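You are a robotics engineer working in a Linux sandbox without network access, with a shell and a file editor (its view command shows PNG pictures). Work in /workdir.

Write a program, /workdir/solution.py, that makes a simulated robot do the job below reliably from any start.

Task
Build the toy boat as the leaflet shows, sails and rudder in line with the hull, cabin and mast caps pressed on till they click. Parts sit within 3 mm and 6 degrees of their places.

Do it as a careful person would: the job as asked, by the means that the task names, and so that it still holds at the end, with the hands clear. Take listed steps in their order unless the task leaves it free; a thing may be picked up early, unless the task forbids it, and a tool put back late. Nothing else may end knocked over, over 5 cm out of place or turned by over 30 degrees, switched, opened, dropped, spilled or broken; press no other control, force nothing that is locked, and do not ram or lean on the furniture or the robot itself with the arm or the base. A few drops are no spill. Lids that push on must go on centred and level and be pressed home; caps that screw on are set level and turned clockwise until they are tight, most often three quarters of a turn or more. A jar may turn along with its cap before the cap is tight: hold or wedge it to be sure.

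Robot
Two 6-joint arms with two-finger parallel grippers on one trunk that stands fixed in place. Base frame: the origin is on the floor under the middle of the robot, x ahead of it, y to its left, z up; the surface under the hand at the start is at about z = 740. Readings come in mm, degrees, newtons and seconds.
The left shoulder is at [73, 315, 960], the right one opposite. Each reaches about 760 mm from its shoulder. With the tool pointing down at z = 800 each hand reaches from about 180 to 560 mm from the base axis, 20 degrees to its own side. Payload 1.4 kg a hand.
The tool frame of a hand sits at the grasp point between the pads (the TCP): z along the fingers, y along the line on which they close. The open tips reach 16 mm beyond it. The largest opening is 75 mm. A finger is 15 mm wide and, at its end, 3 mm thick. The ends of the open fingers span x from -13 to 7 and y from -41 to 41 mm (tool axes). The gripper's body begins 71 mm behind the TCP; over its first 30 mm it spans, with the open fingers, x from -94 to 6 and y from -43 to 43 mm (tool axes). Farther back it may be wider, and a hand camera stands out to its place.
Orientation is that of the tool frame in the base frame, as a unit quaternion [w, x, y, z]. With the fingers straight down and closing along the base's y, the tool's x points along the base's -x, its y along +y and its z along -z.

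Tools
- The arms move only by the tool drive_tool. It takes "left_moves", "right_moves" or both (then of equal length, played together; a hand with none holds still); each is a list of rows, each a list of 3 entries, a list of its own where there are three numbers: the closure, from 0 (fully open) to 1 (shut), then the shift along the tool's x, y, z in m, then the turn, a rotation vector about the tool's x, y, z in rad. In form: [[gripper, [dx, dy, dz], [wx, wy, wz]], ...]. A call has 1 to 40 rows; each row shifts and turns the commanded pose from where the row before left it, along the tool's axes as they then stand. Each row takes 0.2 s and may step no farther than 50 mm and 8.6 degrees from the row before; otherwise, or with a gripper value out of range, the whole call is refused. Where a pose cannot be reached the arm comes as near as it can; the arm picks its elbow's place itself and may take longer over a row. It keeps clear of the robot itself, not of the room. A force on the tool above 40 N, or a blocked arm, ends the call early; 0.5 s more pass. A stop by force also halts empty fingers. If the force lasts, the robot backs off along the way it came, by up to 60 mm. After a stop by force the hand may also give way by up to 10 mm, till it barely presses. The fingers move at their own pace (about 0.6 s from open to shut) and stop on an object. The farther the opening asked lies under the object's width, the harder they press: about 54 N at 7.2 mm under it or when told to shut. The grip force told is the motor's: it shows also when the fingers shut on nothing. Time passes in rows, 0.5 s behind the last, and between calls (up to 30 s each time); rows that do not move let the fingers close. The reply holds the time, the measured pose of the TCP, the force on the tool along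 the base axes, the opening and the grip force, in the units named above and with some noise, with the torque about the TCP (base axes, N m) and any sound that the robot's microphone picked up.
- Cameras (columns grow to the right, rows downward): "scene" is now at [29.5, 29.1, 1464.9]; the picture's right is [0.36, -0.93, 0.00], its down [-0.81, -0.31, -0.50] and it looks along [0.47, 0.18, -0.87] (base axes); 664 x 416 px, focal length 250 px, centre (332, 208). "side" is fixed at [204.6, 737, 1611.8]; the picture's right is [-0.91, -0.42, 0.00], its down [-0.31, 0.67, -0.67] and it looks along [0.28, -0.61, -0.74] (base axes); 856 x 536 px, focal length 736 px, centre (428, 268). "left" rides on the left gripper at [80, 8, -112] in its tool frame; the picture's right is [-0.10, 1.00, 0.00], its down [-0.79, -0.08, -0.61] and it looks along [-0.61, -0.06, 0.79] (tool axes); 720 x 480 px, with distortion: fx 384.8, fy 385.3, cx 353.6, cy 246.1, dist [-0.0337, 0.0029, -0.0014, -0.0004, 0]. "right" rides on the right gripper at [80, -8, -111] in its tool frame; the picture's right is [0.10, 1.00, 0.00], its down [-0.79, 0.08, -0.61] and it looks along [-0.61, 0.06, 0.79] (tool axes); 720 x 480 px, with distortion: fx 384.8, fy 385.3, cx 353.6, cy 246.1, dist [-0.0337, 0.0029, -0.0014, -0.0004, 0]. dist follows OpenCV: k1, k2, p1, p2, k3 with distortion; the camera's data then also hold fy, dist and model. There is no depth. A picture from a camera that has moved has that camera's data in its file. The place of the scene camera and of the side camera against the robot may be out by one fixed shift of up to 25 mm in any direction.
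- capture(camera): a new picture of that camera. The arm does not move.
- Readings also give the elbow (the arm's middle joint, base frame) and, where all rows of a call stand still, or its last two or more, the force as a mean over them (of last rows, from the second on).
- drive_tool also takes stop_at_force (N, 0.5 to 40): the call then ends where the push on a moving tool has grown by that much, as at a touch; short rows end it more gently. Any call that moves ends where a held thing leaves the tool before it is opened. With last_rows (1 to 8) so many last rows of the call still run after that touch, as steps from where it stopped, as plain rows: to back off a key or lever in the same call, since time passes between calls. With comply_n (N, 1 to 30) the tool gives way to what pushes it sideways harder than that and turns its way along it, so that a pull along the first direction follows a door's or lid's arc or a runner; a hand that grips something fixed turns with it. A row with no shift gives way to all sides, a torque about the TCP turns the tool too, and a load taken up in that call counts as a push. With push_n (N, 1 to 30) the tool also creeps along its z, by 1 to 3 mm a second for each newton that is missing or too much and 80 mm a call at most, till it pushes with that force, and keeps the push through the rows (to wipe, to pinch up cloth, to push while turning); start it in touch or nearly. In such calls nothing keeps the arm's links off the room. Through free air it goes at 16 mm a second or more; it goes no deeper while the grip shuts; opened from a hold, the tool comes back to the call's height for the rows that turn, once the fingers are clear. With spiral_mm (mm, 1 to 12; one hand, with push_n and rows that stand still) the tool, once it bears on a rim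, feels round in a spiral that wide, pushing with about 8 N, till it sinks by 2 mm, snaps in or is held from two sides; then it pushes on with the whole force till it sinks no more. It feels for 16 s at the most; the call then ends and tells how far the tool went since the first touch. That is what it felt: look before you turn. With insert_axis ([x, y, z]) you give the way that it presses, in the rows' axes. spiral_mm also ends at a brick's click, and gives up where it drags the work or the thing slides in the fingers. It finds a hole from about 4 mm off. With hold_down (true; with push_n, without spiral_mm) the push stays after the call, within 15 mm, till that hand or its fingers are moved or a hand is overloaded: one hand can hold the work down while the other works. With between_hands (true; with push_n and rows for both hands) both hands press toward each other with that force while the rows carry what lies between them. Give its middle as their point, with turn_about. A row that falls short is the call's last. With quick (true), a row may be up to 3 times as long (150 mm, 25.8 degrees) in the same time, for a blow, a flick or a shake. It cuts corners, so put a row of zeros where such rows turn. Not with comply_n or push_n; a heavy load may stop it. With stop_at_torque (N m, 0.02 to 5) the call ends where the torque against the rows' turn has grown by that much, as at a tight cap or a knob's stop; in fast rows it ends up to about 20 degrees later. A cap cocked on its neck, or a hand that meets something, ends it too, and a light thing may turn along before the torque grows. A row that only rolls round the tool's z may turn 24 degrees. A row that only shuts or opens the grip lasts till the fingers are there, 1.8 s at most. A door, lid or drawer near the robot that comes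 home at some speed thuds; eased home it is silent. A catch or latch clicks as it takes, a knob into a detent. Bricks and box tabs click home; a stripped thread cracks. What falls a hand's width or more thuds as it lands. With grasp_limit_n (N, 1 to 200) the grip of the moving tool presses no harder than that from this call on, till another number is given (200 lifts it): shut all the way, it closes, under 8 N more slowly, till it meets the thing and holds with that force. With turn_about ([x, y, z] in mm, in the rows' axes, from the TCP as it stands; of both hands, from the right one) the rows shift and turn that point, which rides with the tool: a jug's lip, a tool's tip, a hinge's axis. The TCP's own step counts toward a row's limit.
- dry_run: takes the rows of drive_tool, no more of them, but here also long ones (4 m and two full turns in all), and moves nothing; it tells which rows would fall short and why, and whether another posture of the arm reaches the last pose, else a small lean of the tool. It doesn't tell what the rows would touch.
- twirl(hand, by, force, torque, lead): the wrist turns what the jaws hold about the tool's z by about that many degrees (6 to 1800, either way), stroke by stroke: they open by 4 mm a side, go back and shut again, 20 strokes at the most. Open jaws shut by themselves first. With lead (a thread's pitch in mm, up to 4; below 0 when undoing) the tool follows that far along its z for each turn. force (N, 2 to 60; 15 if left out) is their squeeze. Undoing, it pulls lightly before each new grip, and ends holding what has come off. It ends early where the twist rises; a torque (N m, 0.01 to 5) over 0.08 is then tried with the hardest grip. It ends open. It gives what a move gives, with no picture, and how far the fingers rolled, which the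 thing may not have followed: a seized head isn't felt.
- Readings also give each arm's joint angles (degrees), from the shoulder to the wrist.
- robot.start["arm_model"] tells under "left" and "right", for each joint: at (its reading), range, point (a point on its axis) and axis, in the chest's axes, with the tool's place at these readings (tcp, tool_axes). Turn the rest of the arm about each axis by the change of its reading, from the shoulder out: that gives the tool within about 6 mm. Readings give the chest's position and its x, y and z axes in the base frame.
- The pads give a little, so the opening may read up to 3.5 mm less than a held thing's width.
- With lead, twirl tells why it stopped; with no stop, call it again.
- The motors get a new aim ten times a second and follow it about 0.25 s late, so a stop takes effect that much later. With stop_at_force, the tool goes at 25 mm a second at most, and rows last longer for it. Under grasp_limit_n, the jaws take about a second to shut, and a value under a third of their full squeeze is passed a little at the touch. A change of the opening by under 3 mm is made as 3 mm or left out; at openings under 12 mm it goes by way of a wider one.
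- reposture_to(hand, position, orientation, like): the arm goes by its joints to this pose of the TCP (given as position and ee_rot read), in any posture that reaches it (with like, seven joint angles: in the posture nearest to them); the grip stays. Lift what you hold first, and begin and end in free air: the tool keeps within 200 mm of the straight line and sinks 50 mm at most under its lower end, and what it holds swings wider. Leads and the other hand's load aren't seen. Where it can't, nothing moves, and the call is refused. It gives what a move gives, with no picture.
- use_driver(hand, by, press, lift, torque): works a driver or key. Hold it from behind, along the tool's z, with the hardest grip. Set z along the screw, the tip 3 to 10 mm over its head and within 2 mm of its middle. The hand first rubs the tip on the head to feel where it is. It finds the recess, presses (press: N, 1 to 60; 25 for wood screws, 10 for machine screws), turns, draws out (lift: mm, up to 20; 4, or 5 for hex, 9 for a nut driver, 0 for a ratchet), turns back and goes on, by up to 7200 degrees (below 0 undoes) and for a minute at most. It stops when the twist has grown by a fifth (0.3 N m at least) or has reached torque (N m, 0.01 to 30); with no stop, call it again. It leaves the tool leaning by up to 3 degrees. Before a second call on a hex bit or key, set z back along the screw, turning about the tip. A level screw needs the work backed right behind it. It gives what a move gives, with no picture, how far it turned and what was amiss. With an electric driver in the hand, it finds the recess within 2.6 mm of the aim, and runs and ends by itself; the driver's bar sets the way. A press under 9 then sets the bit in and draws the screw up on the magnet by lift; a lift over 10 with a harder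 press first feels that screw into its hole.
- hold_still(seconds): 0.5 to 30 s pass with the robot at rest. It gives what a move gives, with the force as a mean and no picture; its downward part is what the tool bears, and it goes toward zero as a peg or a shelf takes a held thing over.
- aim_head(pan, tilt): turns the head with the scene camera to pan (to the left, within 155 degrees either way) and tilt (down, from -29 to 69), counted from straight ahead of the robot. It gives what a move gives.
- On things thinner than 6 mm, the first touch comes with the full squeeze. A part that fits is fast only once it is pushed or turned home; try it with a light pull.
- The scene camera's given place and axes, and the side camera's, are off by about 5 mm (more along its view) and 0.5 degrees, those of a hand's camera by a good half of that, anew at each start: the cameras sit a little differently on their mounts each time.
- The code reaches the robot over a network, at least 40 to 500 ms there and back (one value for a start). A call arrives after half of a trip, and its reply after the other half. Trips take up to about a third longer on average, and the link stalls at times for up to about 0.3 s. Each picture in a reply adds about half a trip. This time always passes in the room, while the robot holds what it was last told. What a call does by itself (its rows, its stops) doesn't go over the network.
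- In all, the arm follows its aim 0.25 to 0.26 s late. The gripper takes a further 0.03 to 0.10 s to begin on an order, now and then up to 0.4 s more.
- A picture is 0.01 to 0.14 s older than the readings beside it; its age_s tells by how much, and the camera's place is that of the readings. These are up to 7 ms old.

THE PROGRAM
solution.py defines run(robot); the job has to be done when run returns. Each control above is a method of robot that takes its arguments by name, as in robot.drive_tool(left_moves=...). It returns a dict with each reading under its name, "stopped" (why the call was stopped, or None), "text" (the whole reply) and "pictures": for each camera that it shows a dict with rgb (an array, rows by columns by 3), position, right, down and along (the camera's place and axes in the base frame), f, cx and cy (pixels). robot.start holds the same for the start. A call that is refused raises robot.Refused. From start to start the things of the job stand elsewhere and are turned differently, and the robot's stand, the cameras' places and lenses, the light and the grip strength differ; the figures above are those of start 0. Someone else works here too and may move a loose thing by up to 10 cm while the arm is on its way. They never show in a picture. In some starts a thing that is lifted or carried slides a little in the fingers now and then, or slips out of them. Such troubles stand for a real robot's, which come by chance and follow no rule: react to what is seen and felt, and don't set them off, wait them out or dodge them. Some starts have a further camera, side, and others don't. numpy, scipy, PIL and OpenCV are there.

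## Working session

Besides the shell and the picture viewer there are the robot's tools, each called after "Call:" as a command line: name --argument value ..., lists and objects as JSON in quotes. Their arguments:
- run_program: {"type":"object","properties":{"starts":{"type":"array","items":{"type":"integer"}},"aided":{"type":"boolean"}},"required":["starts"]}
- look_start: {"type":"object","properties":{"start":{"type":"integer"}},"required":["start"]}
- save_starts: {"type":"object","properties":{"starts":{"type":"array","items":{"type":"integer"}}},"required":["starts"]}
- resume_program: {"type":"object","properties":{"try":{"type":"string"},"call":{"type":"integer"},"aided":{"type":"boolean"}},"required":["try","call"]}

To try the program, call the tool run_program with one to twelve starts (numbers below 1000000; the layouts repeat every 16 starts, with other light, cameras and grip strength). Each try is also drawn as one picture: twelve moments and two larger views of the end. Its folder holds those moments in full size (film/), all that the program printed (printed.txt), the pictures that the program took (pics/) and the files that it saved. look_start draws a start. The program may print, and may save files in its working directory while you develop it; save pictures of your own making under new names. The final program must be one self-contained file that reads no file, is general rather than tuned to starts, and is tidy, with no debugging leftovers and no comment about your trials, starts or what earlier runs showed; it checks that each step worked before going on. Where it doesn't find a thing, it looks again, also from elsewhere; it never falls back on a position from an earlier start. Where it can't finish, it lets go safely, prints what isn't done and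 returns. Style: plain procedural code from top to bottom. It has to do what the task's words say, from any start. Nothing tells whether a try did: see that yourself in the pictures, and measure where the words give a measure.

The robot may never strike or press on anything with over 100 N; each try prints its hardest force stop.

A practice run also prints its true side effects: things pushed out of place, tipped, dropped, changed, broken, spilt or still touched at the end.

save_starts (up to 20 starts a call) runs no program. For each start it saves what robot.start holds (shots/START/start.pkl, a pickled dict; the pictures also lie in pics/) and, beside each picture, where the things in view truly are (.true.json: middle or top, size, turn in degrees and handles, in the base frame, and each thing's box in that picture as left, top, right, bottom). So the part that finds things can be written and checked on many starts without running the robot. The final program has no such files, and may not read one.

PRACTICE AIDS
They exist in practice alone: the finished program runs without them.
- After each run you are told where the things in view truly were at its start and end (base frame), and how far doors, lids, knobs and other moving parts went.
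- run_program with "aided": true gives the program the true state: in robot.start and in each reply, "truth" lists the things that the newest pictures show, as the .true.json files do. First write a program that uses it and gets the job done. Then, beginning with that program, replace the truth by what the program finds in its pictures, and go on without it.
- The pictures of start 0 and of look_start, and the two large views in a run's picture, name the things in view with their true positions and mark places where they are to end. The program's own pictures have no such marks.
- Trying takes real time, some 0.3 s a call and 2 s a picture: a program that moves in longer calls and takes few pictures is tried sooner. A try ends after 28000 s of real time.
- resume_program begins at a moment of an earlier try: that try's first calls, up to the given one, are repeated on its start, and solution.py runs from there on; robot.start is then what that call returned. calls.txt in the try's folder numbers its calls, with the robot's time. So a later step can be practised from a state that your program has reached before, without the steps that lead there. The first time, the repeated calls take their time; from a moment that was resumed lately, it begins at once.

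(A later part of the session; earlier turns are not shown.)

Call:
run_program --starts '[412,413,414,415,416,418,419,420,422,425,426,427]'

```text
start 412: the program ran to its end; ended at 800 s after 588 calls; force stops 0; side effects: none; picture: runs/051_start412/film.png
truly, at the start (base frame, mm): boat hull middle [554.0, 78.0, 773.0], turned 92.0 degrees; ballast weight middle [410.0, -69.0, 756.0], turned 2.0 degrees; life ring middle [400.0, 87.0, 747.0], turned -67.0 degrees; rudder middle [478.0, 321.0, 769.0], turned 72.0 degrees; mast middle [420.0, 464.0, 827.0], turned -108.0 degrees; white sail middle [461.0, 427.0, 831.0], turned -108.0 degrees; mast middle [402.0, 407.0, 827.0], turned -108.0 degrees; red sail middle [508.0, 412.0, 831.0], turned -108.0 degrees; boat cabin middle [614.0, -275.0, 751.0], turned 131.0 degrees; mast cap middle [449.0, -169.0, 750.0], turned -116.0 degrees; mast cap middle [467.0, 10.0, 750.0], turned 167.0 degrees; rigging block middle [451.0, 406.0, 777.0], turned -108.0 degrees
truly, at the end (base frame, mm): boat hull middle [313.0, 1.0, 773.0], turned -75.0 degrees; ballast weight middle [318.0, -18.0, 779.0], turned -2.0 degrees; life ring middle [292.0, 80.0, 788.0], turned -153.0 degrees; rudder middle [275.0, 141.0, 771.0], turned -75.0 degrees; mast middle [303.0, 37.0, 855.0], turned -179.0 degrees; white sail middle [292.0, 78.0, 858.0], turned -74.0 degrees; mast middle [332.0, -68.0, 855.0], turned -145.0 degrees; red sail middle [323.0, -28.0, 858.0], turned -77.0 degrees; boat cabin middle [318.0, -18.0, 791.0], turned -75.0 degrees; mast cap middle [304.0, 40.0, 930.0], turned -74.0 degrees; mast cap middle [332.0, -65.0, 930.0], turned 124.0 degrees; rigging block middle [451.0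, 406.0, 777.0], turned -108.0 degrees
The boat is built.

start 413: the program ran to its end; ended at 875 s after 585 calls; force stops 0; side effects: none; picture: runs/051_start413/film.png
truly, at the start (base frame, mm): boat hull middle [475.0, 119.0, 773.0], turned 168.0 degrees; ballast weight middle [626.0, 240.0, 756.0], turned 0.0 degrees; life ring middle [599.0, -144.0, 747.0], turned -84.0 degrees; rudder middle [500.0, 359.0, 769.0], turned 101.0 degrees; mast middle [379.0, 455.0, 827.0], turned -79.0 degrees; white sail middle [433.0, 443.0, 831.0], turned -79.0 degrees; mast middle [391.0, 396.0, 827.0], turned -79.0 degrees; red sail middle [482.0, 453.0, 831.0], turned -79.0 degrees; boat cabin middle [499.0, -115.0, 751.0], turned 64.0 degrees; mast cap middle [443.0, -8.0, 750.0], turned 156.0 degrees; mast cap middle [591.0, -42.0, 750.0], turned -24.0 degrees; rigging block middle [435.0, 420.0, 777.0], turned -79.0 degrees
truly, at the end (base frame, mm): boat hull middle [306.0, 40.0, 773.0], turned -105.0 degrees; ballast weight middle [301.0, 21.0, 779.0], turned -88.0 degrees; life ring middle [328.0, 120.0, 788.0], turned -26.0 degrees; rudder middle [345.0, 180.0, 771.0], turned -105.0 degrees; mast middle [316.0, 76.0, 855.0], turned -125.0 degrees; white sail middle [327.0, 116.0, 859.0], turned -105.0 degrees; mast middle [288.0, -30.0, 855.0], turned -143.0 degrees; red sail middle [299.0, 10.0, 858.0], turned -105.0 degrees; boat cabin middle [301.0, 21.0, 791.0], turned 74.0 degrees; mast cap middle [317.0, 78.0, 930.0], turned -157.0 degrees; mast cap middle [290.0, -27.0, 930.0], turned -10.0 degrees; rigging block middle [435.0, 420.0, 777.0], turned -79.0 degrees
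The boat is built.

start 414: the program crashed; ended at 917 s after 819 calls; force stops 0; side effects: none; picture: runs/051_start414/film.png
truly, at the start (base frame, mm): boat hull middle [531.0, 83.0, 773.0], turned -177.0 degrees; ballast weight middle [312.0, -247.0, 756.0], turned 102.0 degrees; life ring middle [645.0, -45.0, 747.0], turned -90.0 degrees; rudder middle [444.0, 225.0, 769.0], turned 71.0 degrees; mast middle [387.0, 369.0, 827.0], turned -109.0 degrees; white sail middle [428.0, 331.0, 831.0], turned -109.0 degrees; mast middle [368.0, 312.0, 827.0], turned -109.0 degrees; red sail middle [475.0, 315.0, 831.0], turned -109.0 degrees; boat cabin middle [569.0, -193.0, 751.0], turned 97.0 degrees; mast cap middle [565.0, -284.0, 750.0], turned -19.0 degrees; mast cap middle [507.0, -414.0, 750.0], turned -151.0 degrees; rigging block middle [418.0, 311.0, 777.0], turned -109.0 degrees
truly, at the end (base frame, mm): boat hull middle [331.0, -2.0, 773.0], turned -121.0 degrees; ballast weight middle [322.0, -20.0, 779.0], turned 54.0 degrees; life ring middle [373.0, 69.0, 788.0], turned -60.0 degrees; rudder middle [405.0, 122.0, 771.0], turned -121.0 degrees; mast middle [352.0, 30.0, 855.0], turned 172.0 degrees; white sail middle [383.0, 57.0, 858.0], turned -138.0 degrees; mast middle [295.0, -65.0, 855.0], turned 115.0 degrees; red sail middle [316.0, -29.0, 858.0], turned -121.0 degrees; boat cabin middle [321.0, -20.0, 791.0], turned 59.0 degrees; mast cap middle [298.0, -63.0, 930.0], turned 13.0 degrees; mast cap middle [354.0, 32.0, 930.0], turned -89.0 degrees; rigging block middle [418.0, 311.0, 777.0], turned -109.0 degrees
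Traceback (most recent call last):
  File "solution.py", line 1978, in run
    persist(cell, *task)
    ~~~~~~~^^^^^^^^^^^^^
  File "solution.py", line 1946, in persist
    return task(cell, *details)
  File "solution.py", line 1937, in review
    persist(cell, fit_part, step)
    ~~~~~~~^^^^^^^^^^^^^^^^^^^^^^
  File "solution.py", line 1946, in persist
    return task(cell, *details)
  File "solution.py", line 1899, in fit_part
    find_part(cell, any_step)
    ~~~~~~~~~^^^^^^^^^^^^^^^^
  File "solution.py", line 1890, in find_part
    search(cell, part)
    ~~~~~~^^^^^^^^^^^^
  File "solution.py", line 1332, in search
    if number == 0 and locate(cell, thing, spot):
                       ~~~~~~^^^^^^^^^^^^^^^^^^^
  File "solution.py", line 1313, in locate
    best = max(best, (merit(), remember()), key=lambda entry: entry[0])
                      ~~~~~^^
  File "solution.py", line 1299, in merit
    lines = fit([(view, bodies, in_sight(cell, view)) for view in views], (14, 10, 6, 4, 2))
  File "solution.py", line 479, in fit
    lines = [outline(view, body, shown, 3.0 if reach < 5 else 5.0) for view, fitted, shown in jobs for body in fitted]
             ~~~~~~~^^^^^^^^^^^^^^^^^^^^^^^^^^^^^^^^^^^^^^^^^^^^^^
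  File "solution.py", line 414, in outline
    me = [b is body for b in bodies].index(True)
ValueError: True is not in list

start 415: the program ran to its end; ended at 665 s after 580 calls; force stops 0; side effects: none; picture: runs/051_start415/film.png
truly, at the start (base frame, mm): boat hull middle [545.0, 20.0, 773.0], turned 159.0 degrees; ballast weight middle [616.0, -127.0, 756.0], turned -75.0 degrees; life ring middle [446.0, -360.0, 747.0], turned 18.0 degrees; rudder middle [547.0, 228.0, 769.0], turned 84.0 degrees; mast middle [461.0, 357.0, 827.0], turned -96.0 degrees; white sail middle [508.0, 329.0, 831.0], turned -96.0 degrees; mast middle [454.0, 297.0, 827.0], turned -96.0 degrees; red sail middle [558.0, 323.0, 831.0], turned -96.0 degrees; boat cabin middle [262.0, -200.0, 751.0], turned 99.0 degrees; mast cap middle [609.0, -286.0, 750.0], turned -92.0 degrees; mast cap middle [415.0, -105.0, 750.0], turned 110.0 degrees; rigging block middle [503.0, 307.0, 777.0], turned -96.0 degrees
truly, at the end (base frame, mm): boat hull middle [310.0, 40.0, 773.0], turned -89.0 degrees; ballast weight middle [310.0, 21.0, 779.0], turned -15.0 degrees; life ring middle [309.0, 123.0, 788.0], turned 96.0 degrees; rudder middle [308.0, 185.0, 771.0], turned -89.0 degrees; mast middle [310.0, 78.0, 855.0], turned -126.0 degrees; white sail middle [307.0, 119.0, 858.0], turned -87.0 degrees; mast middle [310.0, -32.0, 855.0], turned -138.0 degrees; red sail middle [309.0, 9.0, 858.0], turned -89.0 degrees; boat cabin middle [310.0, 20.0, 791.0], turned 90.0 degrees; mast cap middle [309.0, -29.0, 930.0], turned -51.0 degrees; mast cap middle [310.0, 81.0, 930.0], turned 81.0 degrees
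The boat is built.

start 416: the program ran to its end; ended at 819 s after 602 calls; force stops 0; side effects: none; picture: runs/051_start416/film.png
truly, at the start (base frame, mm): boat hull middle [385.0, 117.0, 773.0], turned 167.0 degrees; ballast weight middle [454.0, -85.0, 756.0], turned 90.0 degrees; life ring middle [613.0, 61.0, 747.0], turned 44.0 degrees; rudder middle [566.0, 375.0, 769.0], turned 119.0 degrees; mast middle [422.0, 430.0, 827.0], turned -61.0 degrees; white sail middle [476.0, 434.0, 831.0], turned -61.0 degrees; mast middle [451.0, 377.0, 827.0], turned -61.0 degrees; red sail middle [520.0, 458.0, 831.0], turned -61.0 degrees; boat cabin middle [354.0, -118.0, 751.0], turned 179.0 degrees; mast cap middle [583.0, 170.0, 750.0], turned -165.0 degrees; mast cap middle [636.0, 3.0, 750.0], turned -10.0 degrees; rigging block middle [485.0, 413.0, 777.0], turned -61.0 degrees
truly, at the end (base frame, mm): boat hull middle [309.0, 59.0, 773.0], turned -105.0 degrees; ballast weight middle [305.0, 40.0, 779.0], turned 149.0 degrees; life ring middle [331.0, 138.0, 788.0], turned 16.0 degrees; rudder middle [346.0, 199.0, 771.0], turned -105.0 degrees; mast middle [320.0, 95.0, 855.0], turned -112.0 degrees; white sail middle [331.0, 135.0, 858.0], turned -105.0 degrees; mast middle [292.0, -12.0, 855.0], turned -142.0 degrees; red sail middle [301.0, 29.0, 858.0], turned -103.0 degrees; boat cabin middle [304.0, 39.0, 791.0], turned -105.0 degrees; mast cap middle [294.0, -9.0, 930.0], turned 166.0 degrees; mast cap middle [322.0, 98.0, 930.0], turned 19.0 degrees; rigging block middle [485.0, 413.0, 777.0], turned -61.0 degrees
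The boat is built.

start 418: the program ran to its end; ended at 801 s after 569 calls; force stops 0; side effects: none; picture: runs/051_start418/film.png
truly, at the start (base frame, mm): boat hull middle [530.0, 24.0, 773.0], turned 146.0 degrees; ballast weight middle [323.0, -77.0, 756.0], turned -56.0 degrees; life ring middle [311.0, -247.0, 747.0], turned -121.0 degrees; rudder middle [547.0, 207.0, 769.0], turned 58.0 degrees; mast middle [524.0, 360.0, 827.0], turned -122.0 degrees; white sail middle [555.0, 315.0, 831.0], turned -122.0 degrees; mast middle [492.0, 309.0, 827.0], turned -122.0 degrees; red sail middle [597.0, 288.0, 831.0], turned -122.0 degrees; boat cabin middle [506.0, -249.0, 751.0], turned 126.0 degrees; mast cap middle [566.0, -255.0, 750.0], turned 94.0 degrees; mast cap middle [516.0, -131.0, 750.0], turned 157.0 degrees; rigging block middle [540.0, 297.0, 777.0], turned -122.0 degrees
truly, at the end (base frame, mm): boat hull middle [356.0, 74.0, 773.0], turned -61.0 degrees; ballast weight middle [365.0, 56.0, 779.0], turned -70.0 degrees; life ring middle [316.0, 145.0, 788.0], turned 131.0 degrees; rudder middle [285.0, 200.0, 771.0], turned -61.0 degrees; mast middle [338.0, 107.0, 855.0], turned -160.0 degrees; white sail middle [320.0, 144.0, 858.0], turned -64.0 degrees; mast middle [390.0, 10.0, 855.0], turned -145.0 degrees; red sail middle [371.0, 47.0, 858.0], turned -63.0 degrees; boat cabin middle [365.0, 56.0, 791.0], turned 119.0 degrees; mast cap middle [337.0, 110.0, 930.0], turned 158.0 degrees; mast cap middle [388.0, 12.0, 930.0], turned 174.0 degrees
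The boat is built.

start 419: the program ran to its end; ended at 828 s after 603 calls; force stops 0; side effects: none; picture: runs/051_start419/film.png
truly, at the start (base frame, mm): boat hull middle [440.0, 220.0, 773.0], turned 38.0 degrees; ballast weight middle [493.0, -80.0, 756.0], turned -23.0 degrees; life ring middle [379.0, -58.0, 747.0], turned 117.0 degrees; rudder middle [441.0, 410.0, 769.0], turned 56.0 degrees; mast middle [425.0, 563.0, 827.0], turned -124.0 degrees; white sail middle [454.0, 517.0, 831.0], turned -124.0 degrees; mast middle [391.0, 514.0, 827.0], turned -124.0 degrees; red sail middle [495.0, 489.0, 831.0], turned -124.0 degrees; boat cabin middle [589.0, 9.0, 751.0], turned 115.0 degrees; mast cap middle [421.0, -201.0, 750.0], turned -138.0 degrees; mast cap middle [609.0, -132.0, 750.0], turned -158.0 degrees; rigging block middle [439.0, 500.0, 777.0], turned -124.0 degrees
truly, at the end (base frame, mm): boat hull middle [310.0, 41.0, 773.0], turned -105.0 degrees; ballast weight middle [305.0, 22.0, 779.0], turned 5.0 degrees; life ring middle [332.0, 119.0, 788.0], turned 88.0 degrees; rudder middle [349.0, 180.0, 771.0], turned -105.0 degrees; mast middle [320.0, 77.0, 855.0], turned 172.0 degrees; white sail middle [333.0, 116.0, 858.0], turned -108.0 degrees; mast middle [292.0, -29.0, 855.0], turned 158.0 degrees; red sail middle [304.0, 10.0, 858.0], turned -107.0 degrees; boat cabin middle [305.0, 21.0, 791.0], turned 75.0 degrees; mast cap middle [321.0, 79.0, 930.0], turned -141.0 degrees; mast cap middle [294.0, -27.0, 930.0], turned -138.0 degrees; rigging block middle [439.0, 500.0, 777.0], turned -124.0 degrees
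The boat is built.

start 420: the program ran to its end; ended at 804 s after 620 calls; force stops 0; side effects: none; picture: runs/051_start420/film.png
truly, at the start (base frame, mm): boat hull middle [579.0, -14.0, 773.0], turned 7.0 degrees; ballast weight middle [334.0, -126.0, 756.0], turned -1.0 degrees; life ring middle [568.0, -459.0, 747.0], turned 172.0 degrees; rudder middle [606.0, 127.0, 769.0], turned 106.0 degrees; mast middle [478.0, 212.0, 827.0], turned -74.0 degrees; white sail middle [532.0, 204.0, 831.0], turned -74.0 degrees; mast middle [494.0, 154.0, 827.0], turned -74.0 degrees; red sail middle [580.0, 218.0, 831.0], turned -74.0 degrees; boat cabin middle [552.0, -189.0, 751.0], turned 0.0 degrees; mast cap middle [445.0, -159.0, 750.0], turned -64.0 degrees; mast cap middle [537.0, -360.0, 750.0], turned -171.0 degrees; rigging block middle [536.0, 182.0, 777.0], turned -74.0 degrees
truly, at the end (base frame, mm): boat hull middle [310.0, 40.0, 773.0], turned -105.0 degrees; ballast weight middle [305.0, 21.0, 779.0], turned 103.0 degrees; life ring middle [332.0, 119.0, 788.0], turned -97.0 degrees; rudder middle [348.0, 179.0, 771.0], turned -105.0 degrees; mast middle [320.0, 76.0, 855.0], turned -106.0 degrees; white sail middle [330.0, 116.0, 858.0], turned -104.0 degrees; mast middle [292.0, -31.0, 855.0], turned -138.0 degrees; red sail middle [302.0, 10.0, 858.0], turned -104.0 degrees; boat cabin middle [305.0, 20.0, 791.0], turned 75.0 degrees; mast cap middle [293.0, -28.0, 930.0], turned -48.0 degrees; mast cap middle [321.0, 79.0, 930.0], turned -150.0 degrees
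The boat is built.

start 422: the program ran to its end; ended at 782 s after 676 calls; force stops 0; side effects: none; picture: runs/051_start422/film.png
truly, at the start (base frame, mm): boat hull middle [539.0, -35.0, 773.0], turned 70.0 degrees; ballast weight middle [364.0, 46.0, 756.0], turned 120.0 degrees; life ring middle [286.0, -319.0, 747.0], turned 16.0 degrees; rudder middle [420.0, 213.0, 769.0], turned 56.0 degrees; mast middle [403.0, 366.0, 827.0], turned -124.0 degrees; white sail middle [432.0, 320.0, 831.0], turned -124.0 degrees; mast middle [370.0, 317.0, 827.0], turned -124.0 degrees; red sail middle [473.0, 292.0, 831.0], turned -124.0 degrees; boat cabin middle [554.0, -362.0, 751.0], turned -59.0 degrees; mast cap middle [547.0, -230.0, 750.0], turned 90.0 degrees; mast cap middle [587.0, -248.0, 750.0], turned -75.0 degrees; rigging block middle [417.0, 302.0, 777.0], turned -124.0 degrees
truly, at the end (base frame, mm): boat hull middle [317.0, 37.0, 773.0], turned -74.0 degrees; ballast weight middle [323.0, 18.0, 779.0], turned -122.0 degrees; life ring middle [296.0, 116.0, 788.0], turned 49.0 degrees; rudder middle [278.0, 176.0, 771.0], turned -75.0 degrees; mast middle [308.0, 73.0, 855.0], turned -173.0 degrees; white sail middle [298.0, 114.0, 858.0], turned -75.0 degrees; mast middle [338.0, -33.0, 855.0], turned -142.0 degrees; red sail middle [328.0, 8.0, 858.0], turned -77.0 degrees; boat cabin middle [323.0, 18.0, 791.0], turned 106.0 degrees; mast cap middle [308.0, 77.0, 930.0], turned 132.0 degrees; mast cap middle [338.0, -29.0, 930.0], turned -19.0 degrees; rigging block middle [417.0, 302.0, 777.0], turned -124.0 degrees
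The boat is built.

start 425: the program ran to its end; ended at 894 s after 735 calls; force stops 0; side effects: none; picture: runs/051_start425/film.png
truly, at the start (base frame, mm): boat hull middle [532.0, -50.0, 773.0], turned -91.0 degrees; ballast weight middle [416.0, 111.0, 756.0], turned -176.0 degrees; life ring middle [584.0, -238.0, 747.0], turned -174.0 degrees; rudder middle [404.0, 186.0, 769.0], turned 57.0 degrees; mast middle [384.0, 340.0, 827.0], turned -123.0 degrees; white sail middle [414.0, 294.0, 831.0], turned -123.0 degrees; mast middle [351.0, 289.0, 827.0], turned -123.0 degrees; red sail middle [456.0, 266.0, 831.0], turned -123.0 degrees; boat cabin middle [501.0, -297.0, 751.0], turned -170.0 degrees; mast cap middle [670.0, 18.0, 750.0], turned -179.0 degrees; mast cap middle [315.0, 50.0, 750.0], turned 161.0 degrees; rigging block middle [399.0, 276.0, 777.0], turned -123.0 degrees
truly, at the end (base frame, mm): boat hull middle [309.0, -1.0, 773.0], turned -75.0 degrees; ballast weight middle [314.0, -21.0, 779.0], turned 170.0 degrees; life ring middle [288.0, 79.0, 788.0], turned 142.0 degrees; rudder middle [271.0, 139.0, 771.0], turned -73.0 degrees; mast middle [299.0, 35.0, 855.0], turned 118.0 degrees; white sail middle [288.0, 76.0, 858.0], turned -74.0 degrees; mast middle [328.0, -71.0, 855.0], turned -139.0 degrees; red sail middle [317.0, -30.0, 858.0], turned -75.0 degrees; boat cabin middle [314.0, -20.0, 791.0], turned -75.0 degrees; mast cap middle [298.0, 38.0, 930.0], turned -178.0 degrees; mast cap middle [328.0, -67.0, 930.0], turned -21.0 degrees; rigging block middle [400.0, 276.0, 777.0], turned -123.0 degrees
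The boat is built.

start 426: the program ran to its end; ended at 495 s after 379 calls; force stops 0; side effects: none; picture: runs/051_start426/film.png
truly, at the start (base frame, mm): boat hull middle [410.0, 215.0, 773.0], turned 28.0 degrees; ballast weight middle [610.0, 259.0, 756.0], turned 40.0 degrees; life ring middle [608.0, 53.0, 747.0], turned 141.0 degrees; rudder middle [545.0, 463.0, 769.0], turned 119.0 degrees; mast middle [400.0, 517.0, 827.0], turned -61.0 degrees; white sail middle [455.0, 522.0, 831.0], turned -61.0 degrees; mast middle [429.0, 465.0, 827.0], turned -61.0 degrees; red sail middle [499.0, 546.0, 831.0], turned -61.0 degrees; boat cabin middle [647.0, -60.0, 751.0], turned -38.0 degrees; mast cap middle [428.0, 42.0, 750.0], turned -128.0 degrees; mast cap middle [446.0, -27.0, 750.0], turned 62.0 degrees; rigging block middle [464.0, 501.0, 777.0], turned -61.0 degrees
truly, at the end (base frame, mm): boat hull middle [304.0, 59.0, 773.0], turned -90.0 degrees; ballast weight middle [305.0, 39.0, 779.0], turned -20.0 degrees; life ring middle [608.0, 53.0, 747.0], turned 141.0 degrees; rudder middle [545.0, 463.0, 769.0], turned 119.0 degrees; mast middle [400.0, 517.0, 827.0], turned -61.0 degrees; white sail middle [455.0, 522.0, 831.0], turned -61.0 degrees; mast middle [429.0, 465.0, 827.0], turned -61.0 degrees; red sail middle [499.0, 546.0, 831.0], turned -61.0 degrees; boat cabin middle [304.0, 39.0, 792.0], turned -89.0 degrees; mast cap middle [428.0, 42.0, 750.0], turned -128.0 degrees; mast cap middle [446.0, -27.0, 750.0], turned 62.0 degrees; rigging block middle [464.0, 501.0, 777.0], turned -61.0 degrees
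Stopped: the cabin is out of reach. Not done: fitting the cabin, fitting the rudder, fitting the life ring, fitting the mast, fitting the mast, fitting the red sail, fitting the white sail, fitting the mast cap, fitting the mast cap, looking the boat over, drawing the hands back.

start 427: the program ran to its end; ended at 779 s after 655 calls; force stops 0; side effects: none; picture: runs/051_start427/film.png
truly, at the start (base frame, mm): boat hull middle [333.0, 219.0, 773.0], turned -98.0 degrees; ballast weight middle [460.0, 44.0, 756.0], turned -54.0 degrees; life ring middle [563.0, 70.0, 747.0], turned -76.0 degrees; rudder middle [556.0, 530.0, 769.0], turned 123.0 degrees; mast middle [408.0, 575.0, 827.0], turned -57.0 degrees; white sail middle [462.0, 584.0, 831.0], turned -57.0 degrees; mast middle [440.0, 525.0, 827.0], turned -57.0 degrees; red sail middle [504.0, 611.0, 831.0], turned -57.0 degrees; boat cabin middle [587.0, -86.0, 751.0], turned 81.0 degrees; mast cap middle [501.0, 161.0, 750.0], turned -44.0 degrees; mast cap middle [430.0, -38.0, 750.0], turned -164.0 degrees; rigging block middle [472.0, 563.0, 777.0], turned -57.0 degrees
truly, at the end (base frame, mm): boat hull middle [309.0, 64.0, 773.0], turned -90.0 degrees; ballast weight middle [309.0, 44.0, 779.0], turned -101.0 degrees; life ring middle [309.0, 145.0, 788.0], turned -90.0 degrees; rudder middle [310.0, 209.0, 771.0], turned -91.0 degrees; mast middle [310.0, 101.0, 855.0], turned -127.0 degrees; white sail middle [311.0, 143.0, 858.0], turned -91.0 degrees; mast middle [309.0, -9.0, 855.0], turned -138.0 degrees; red sail middle [309.0, 33.0, 858.0], turned -90.0 degrees; boat cabin middle [309.0, 44.0, 791.0], turned 89.0 degrees; mast cap middle [308.0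, -6.0, 930.0], turned -42.0 degrees; mast cap middle [311.0, 105.0, 930.0], turned -105.0 degrees; rigging block middle [472.0, 563.0, 777.0], turned -57.0 degrees
The boat is built.
```

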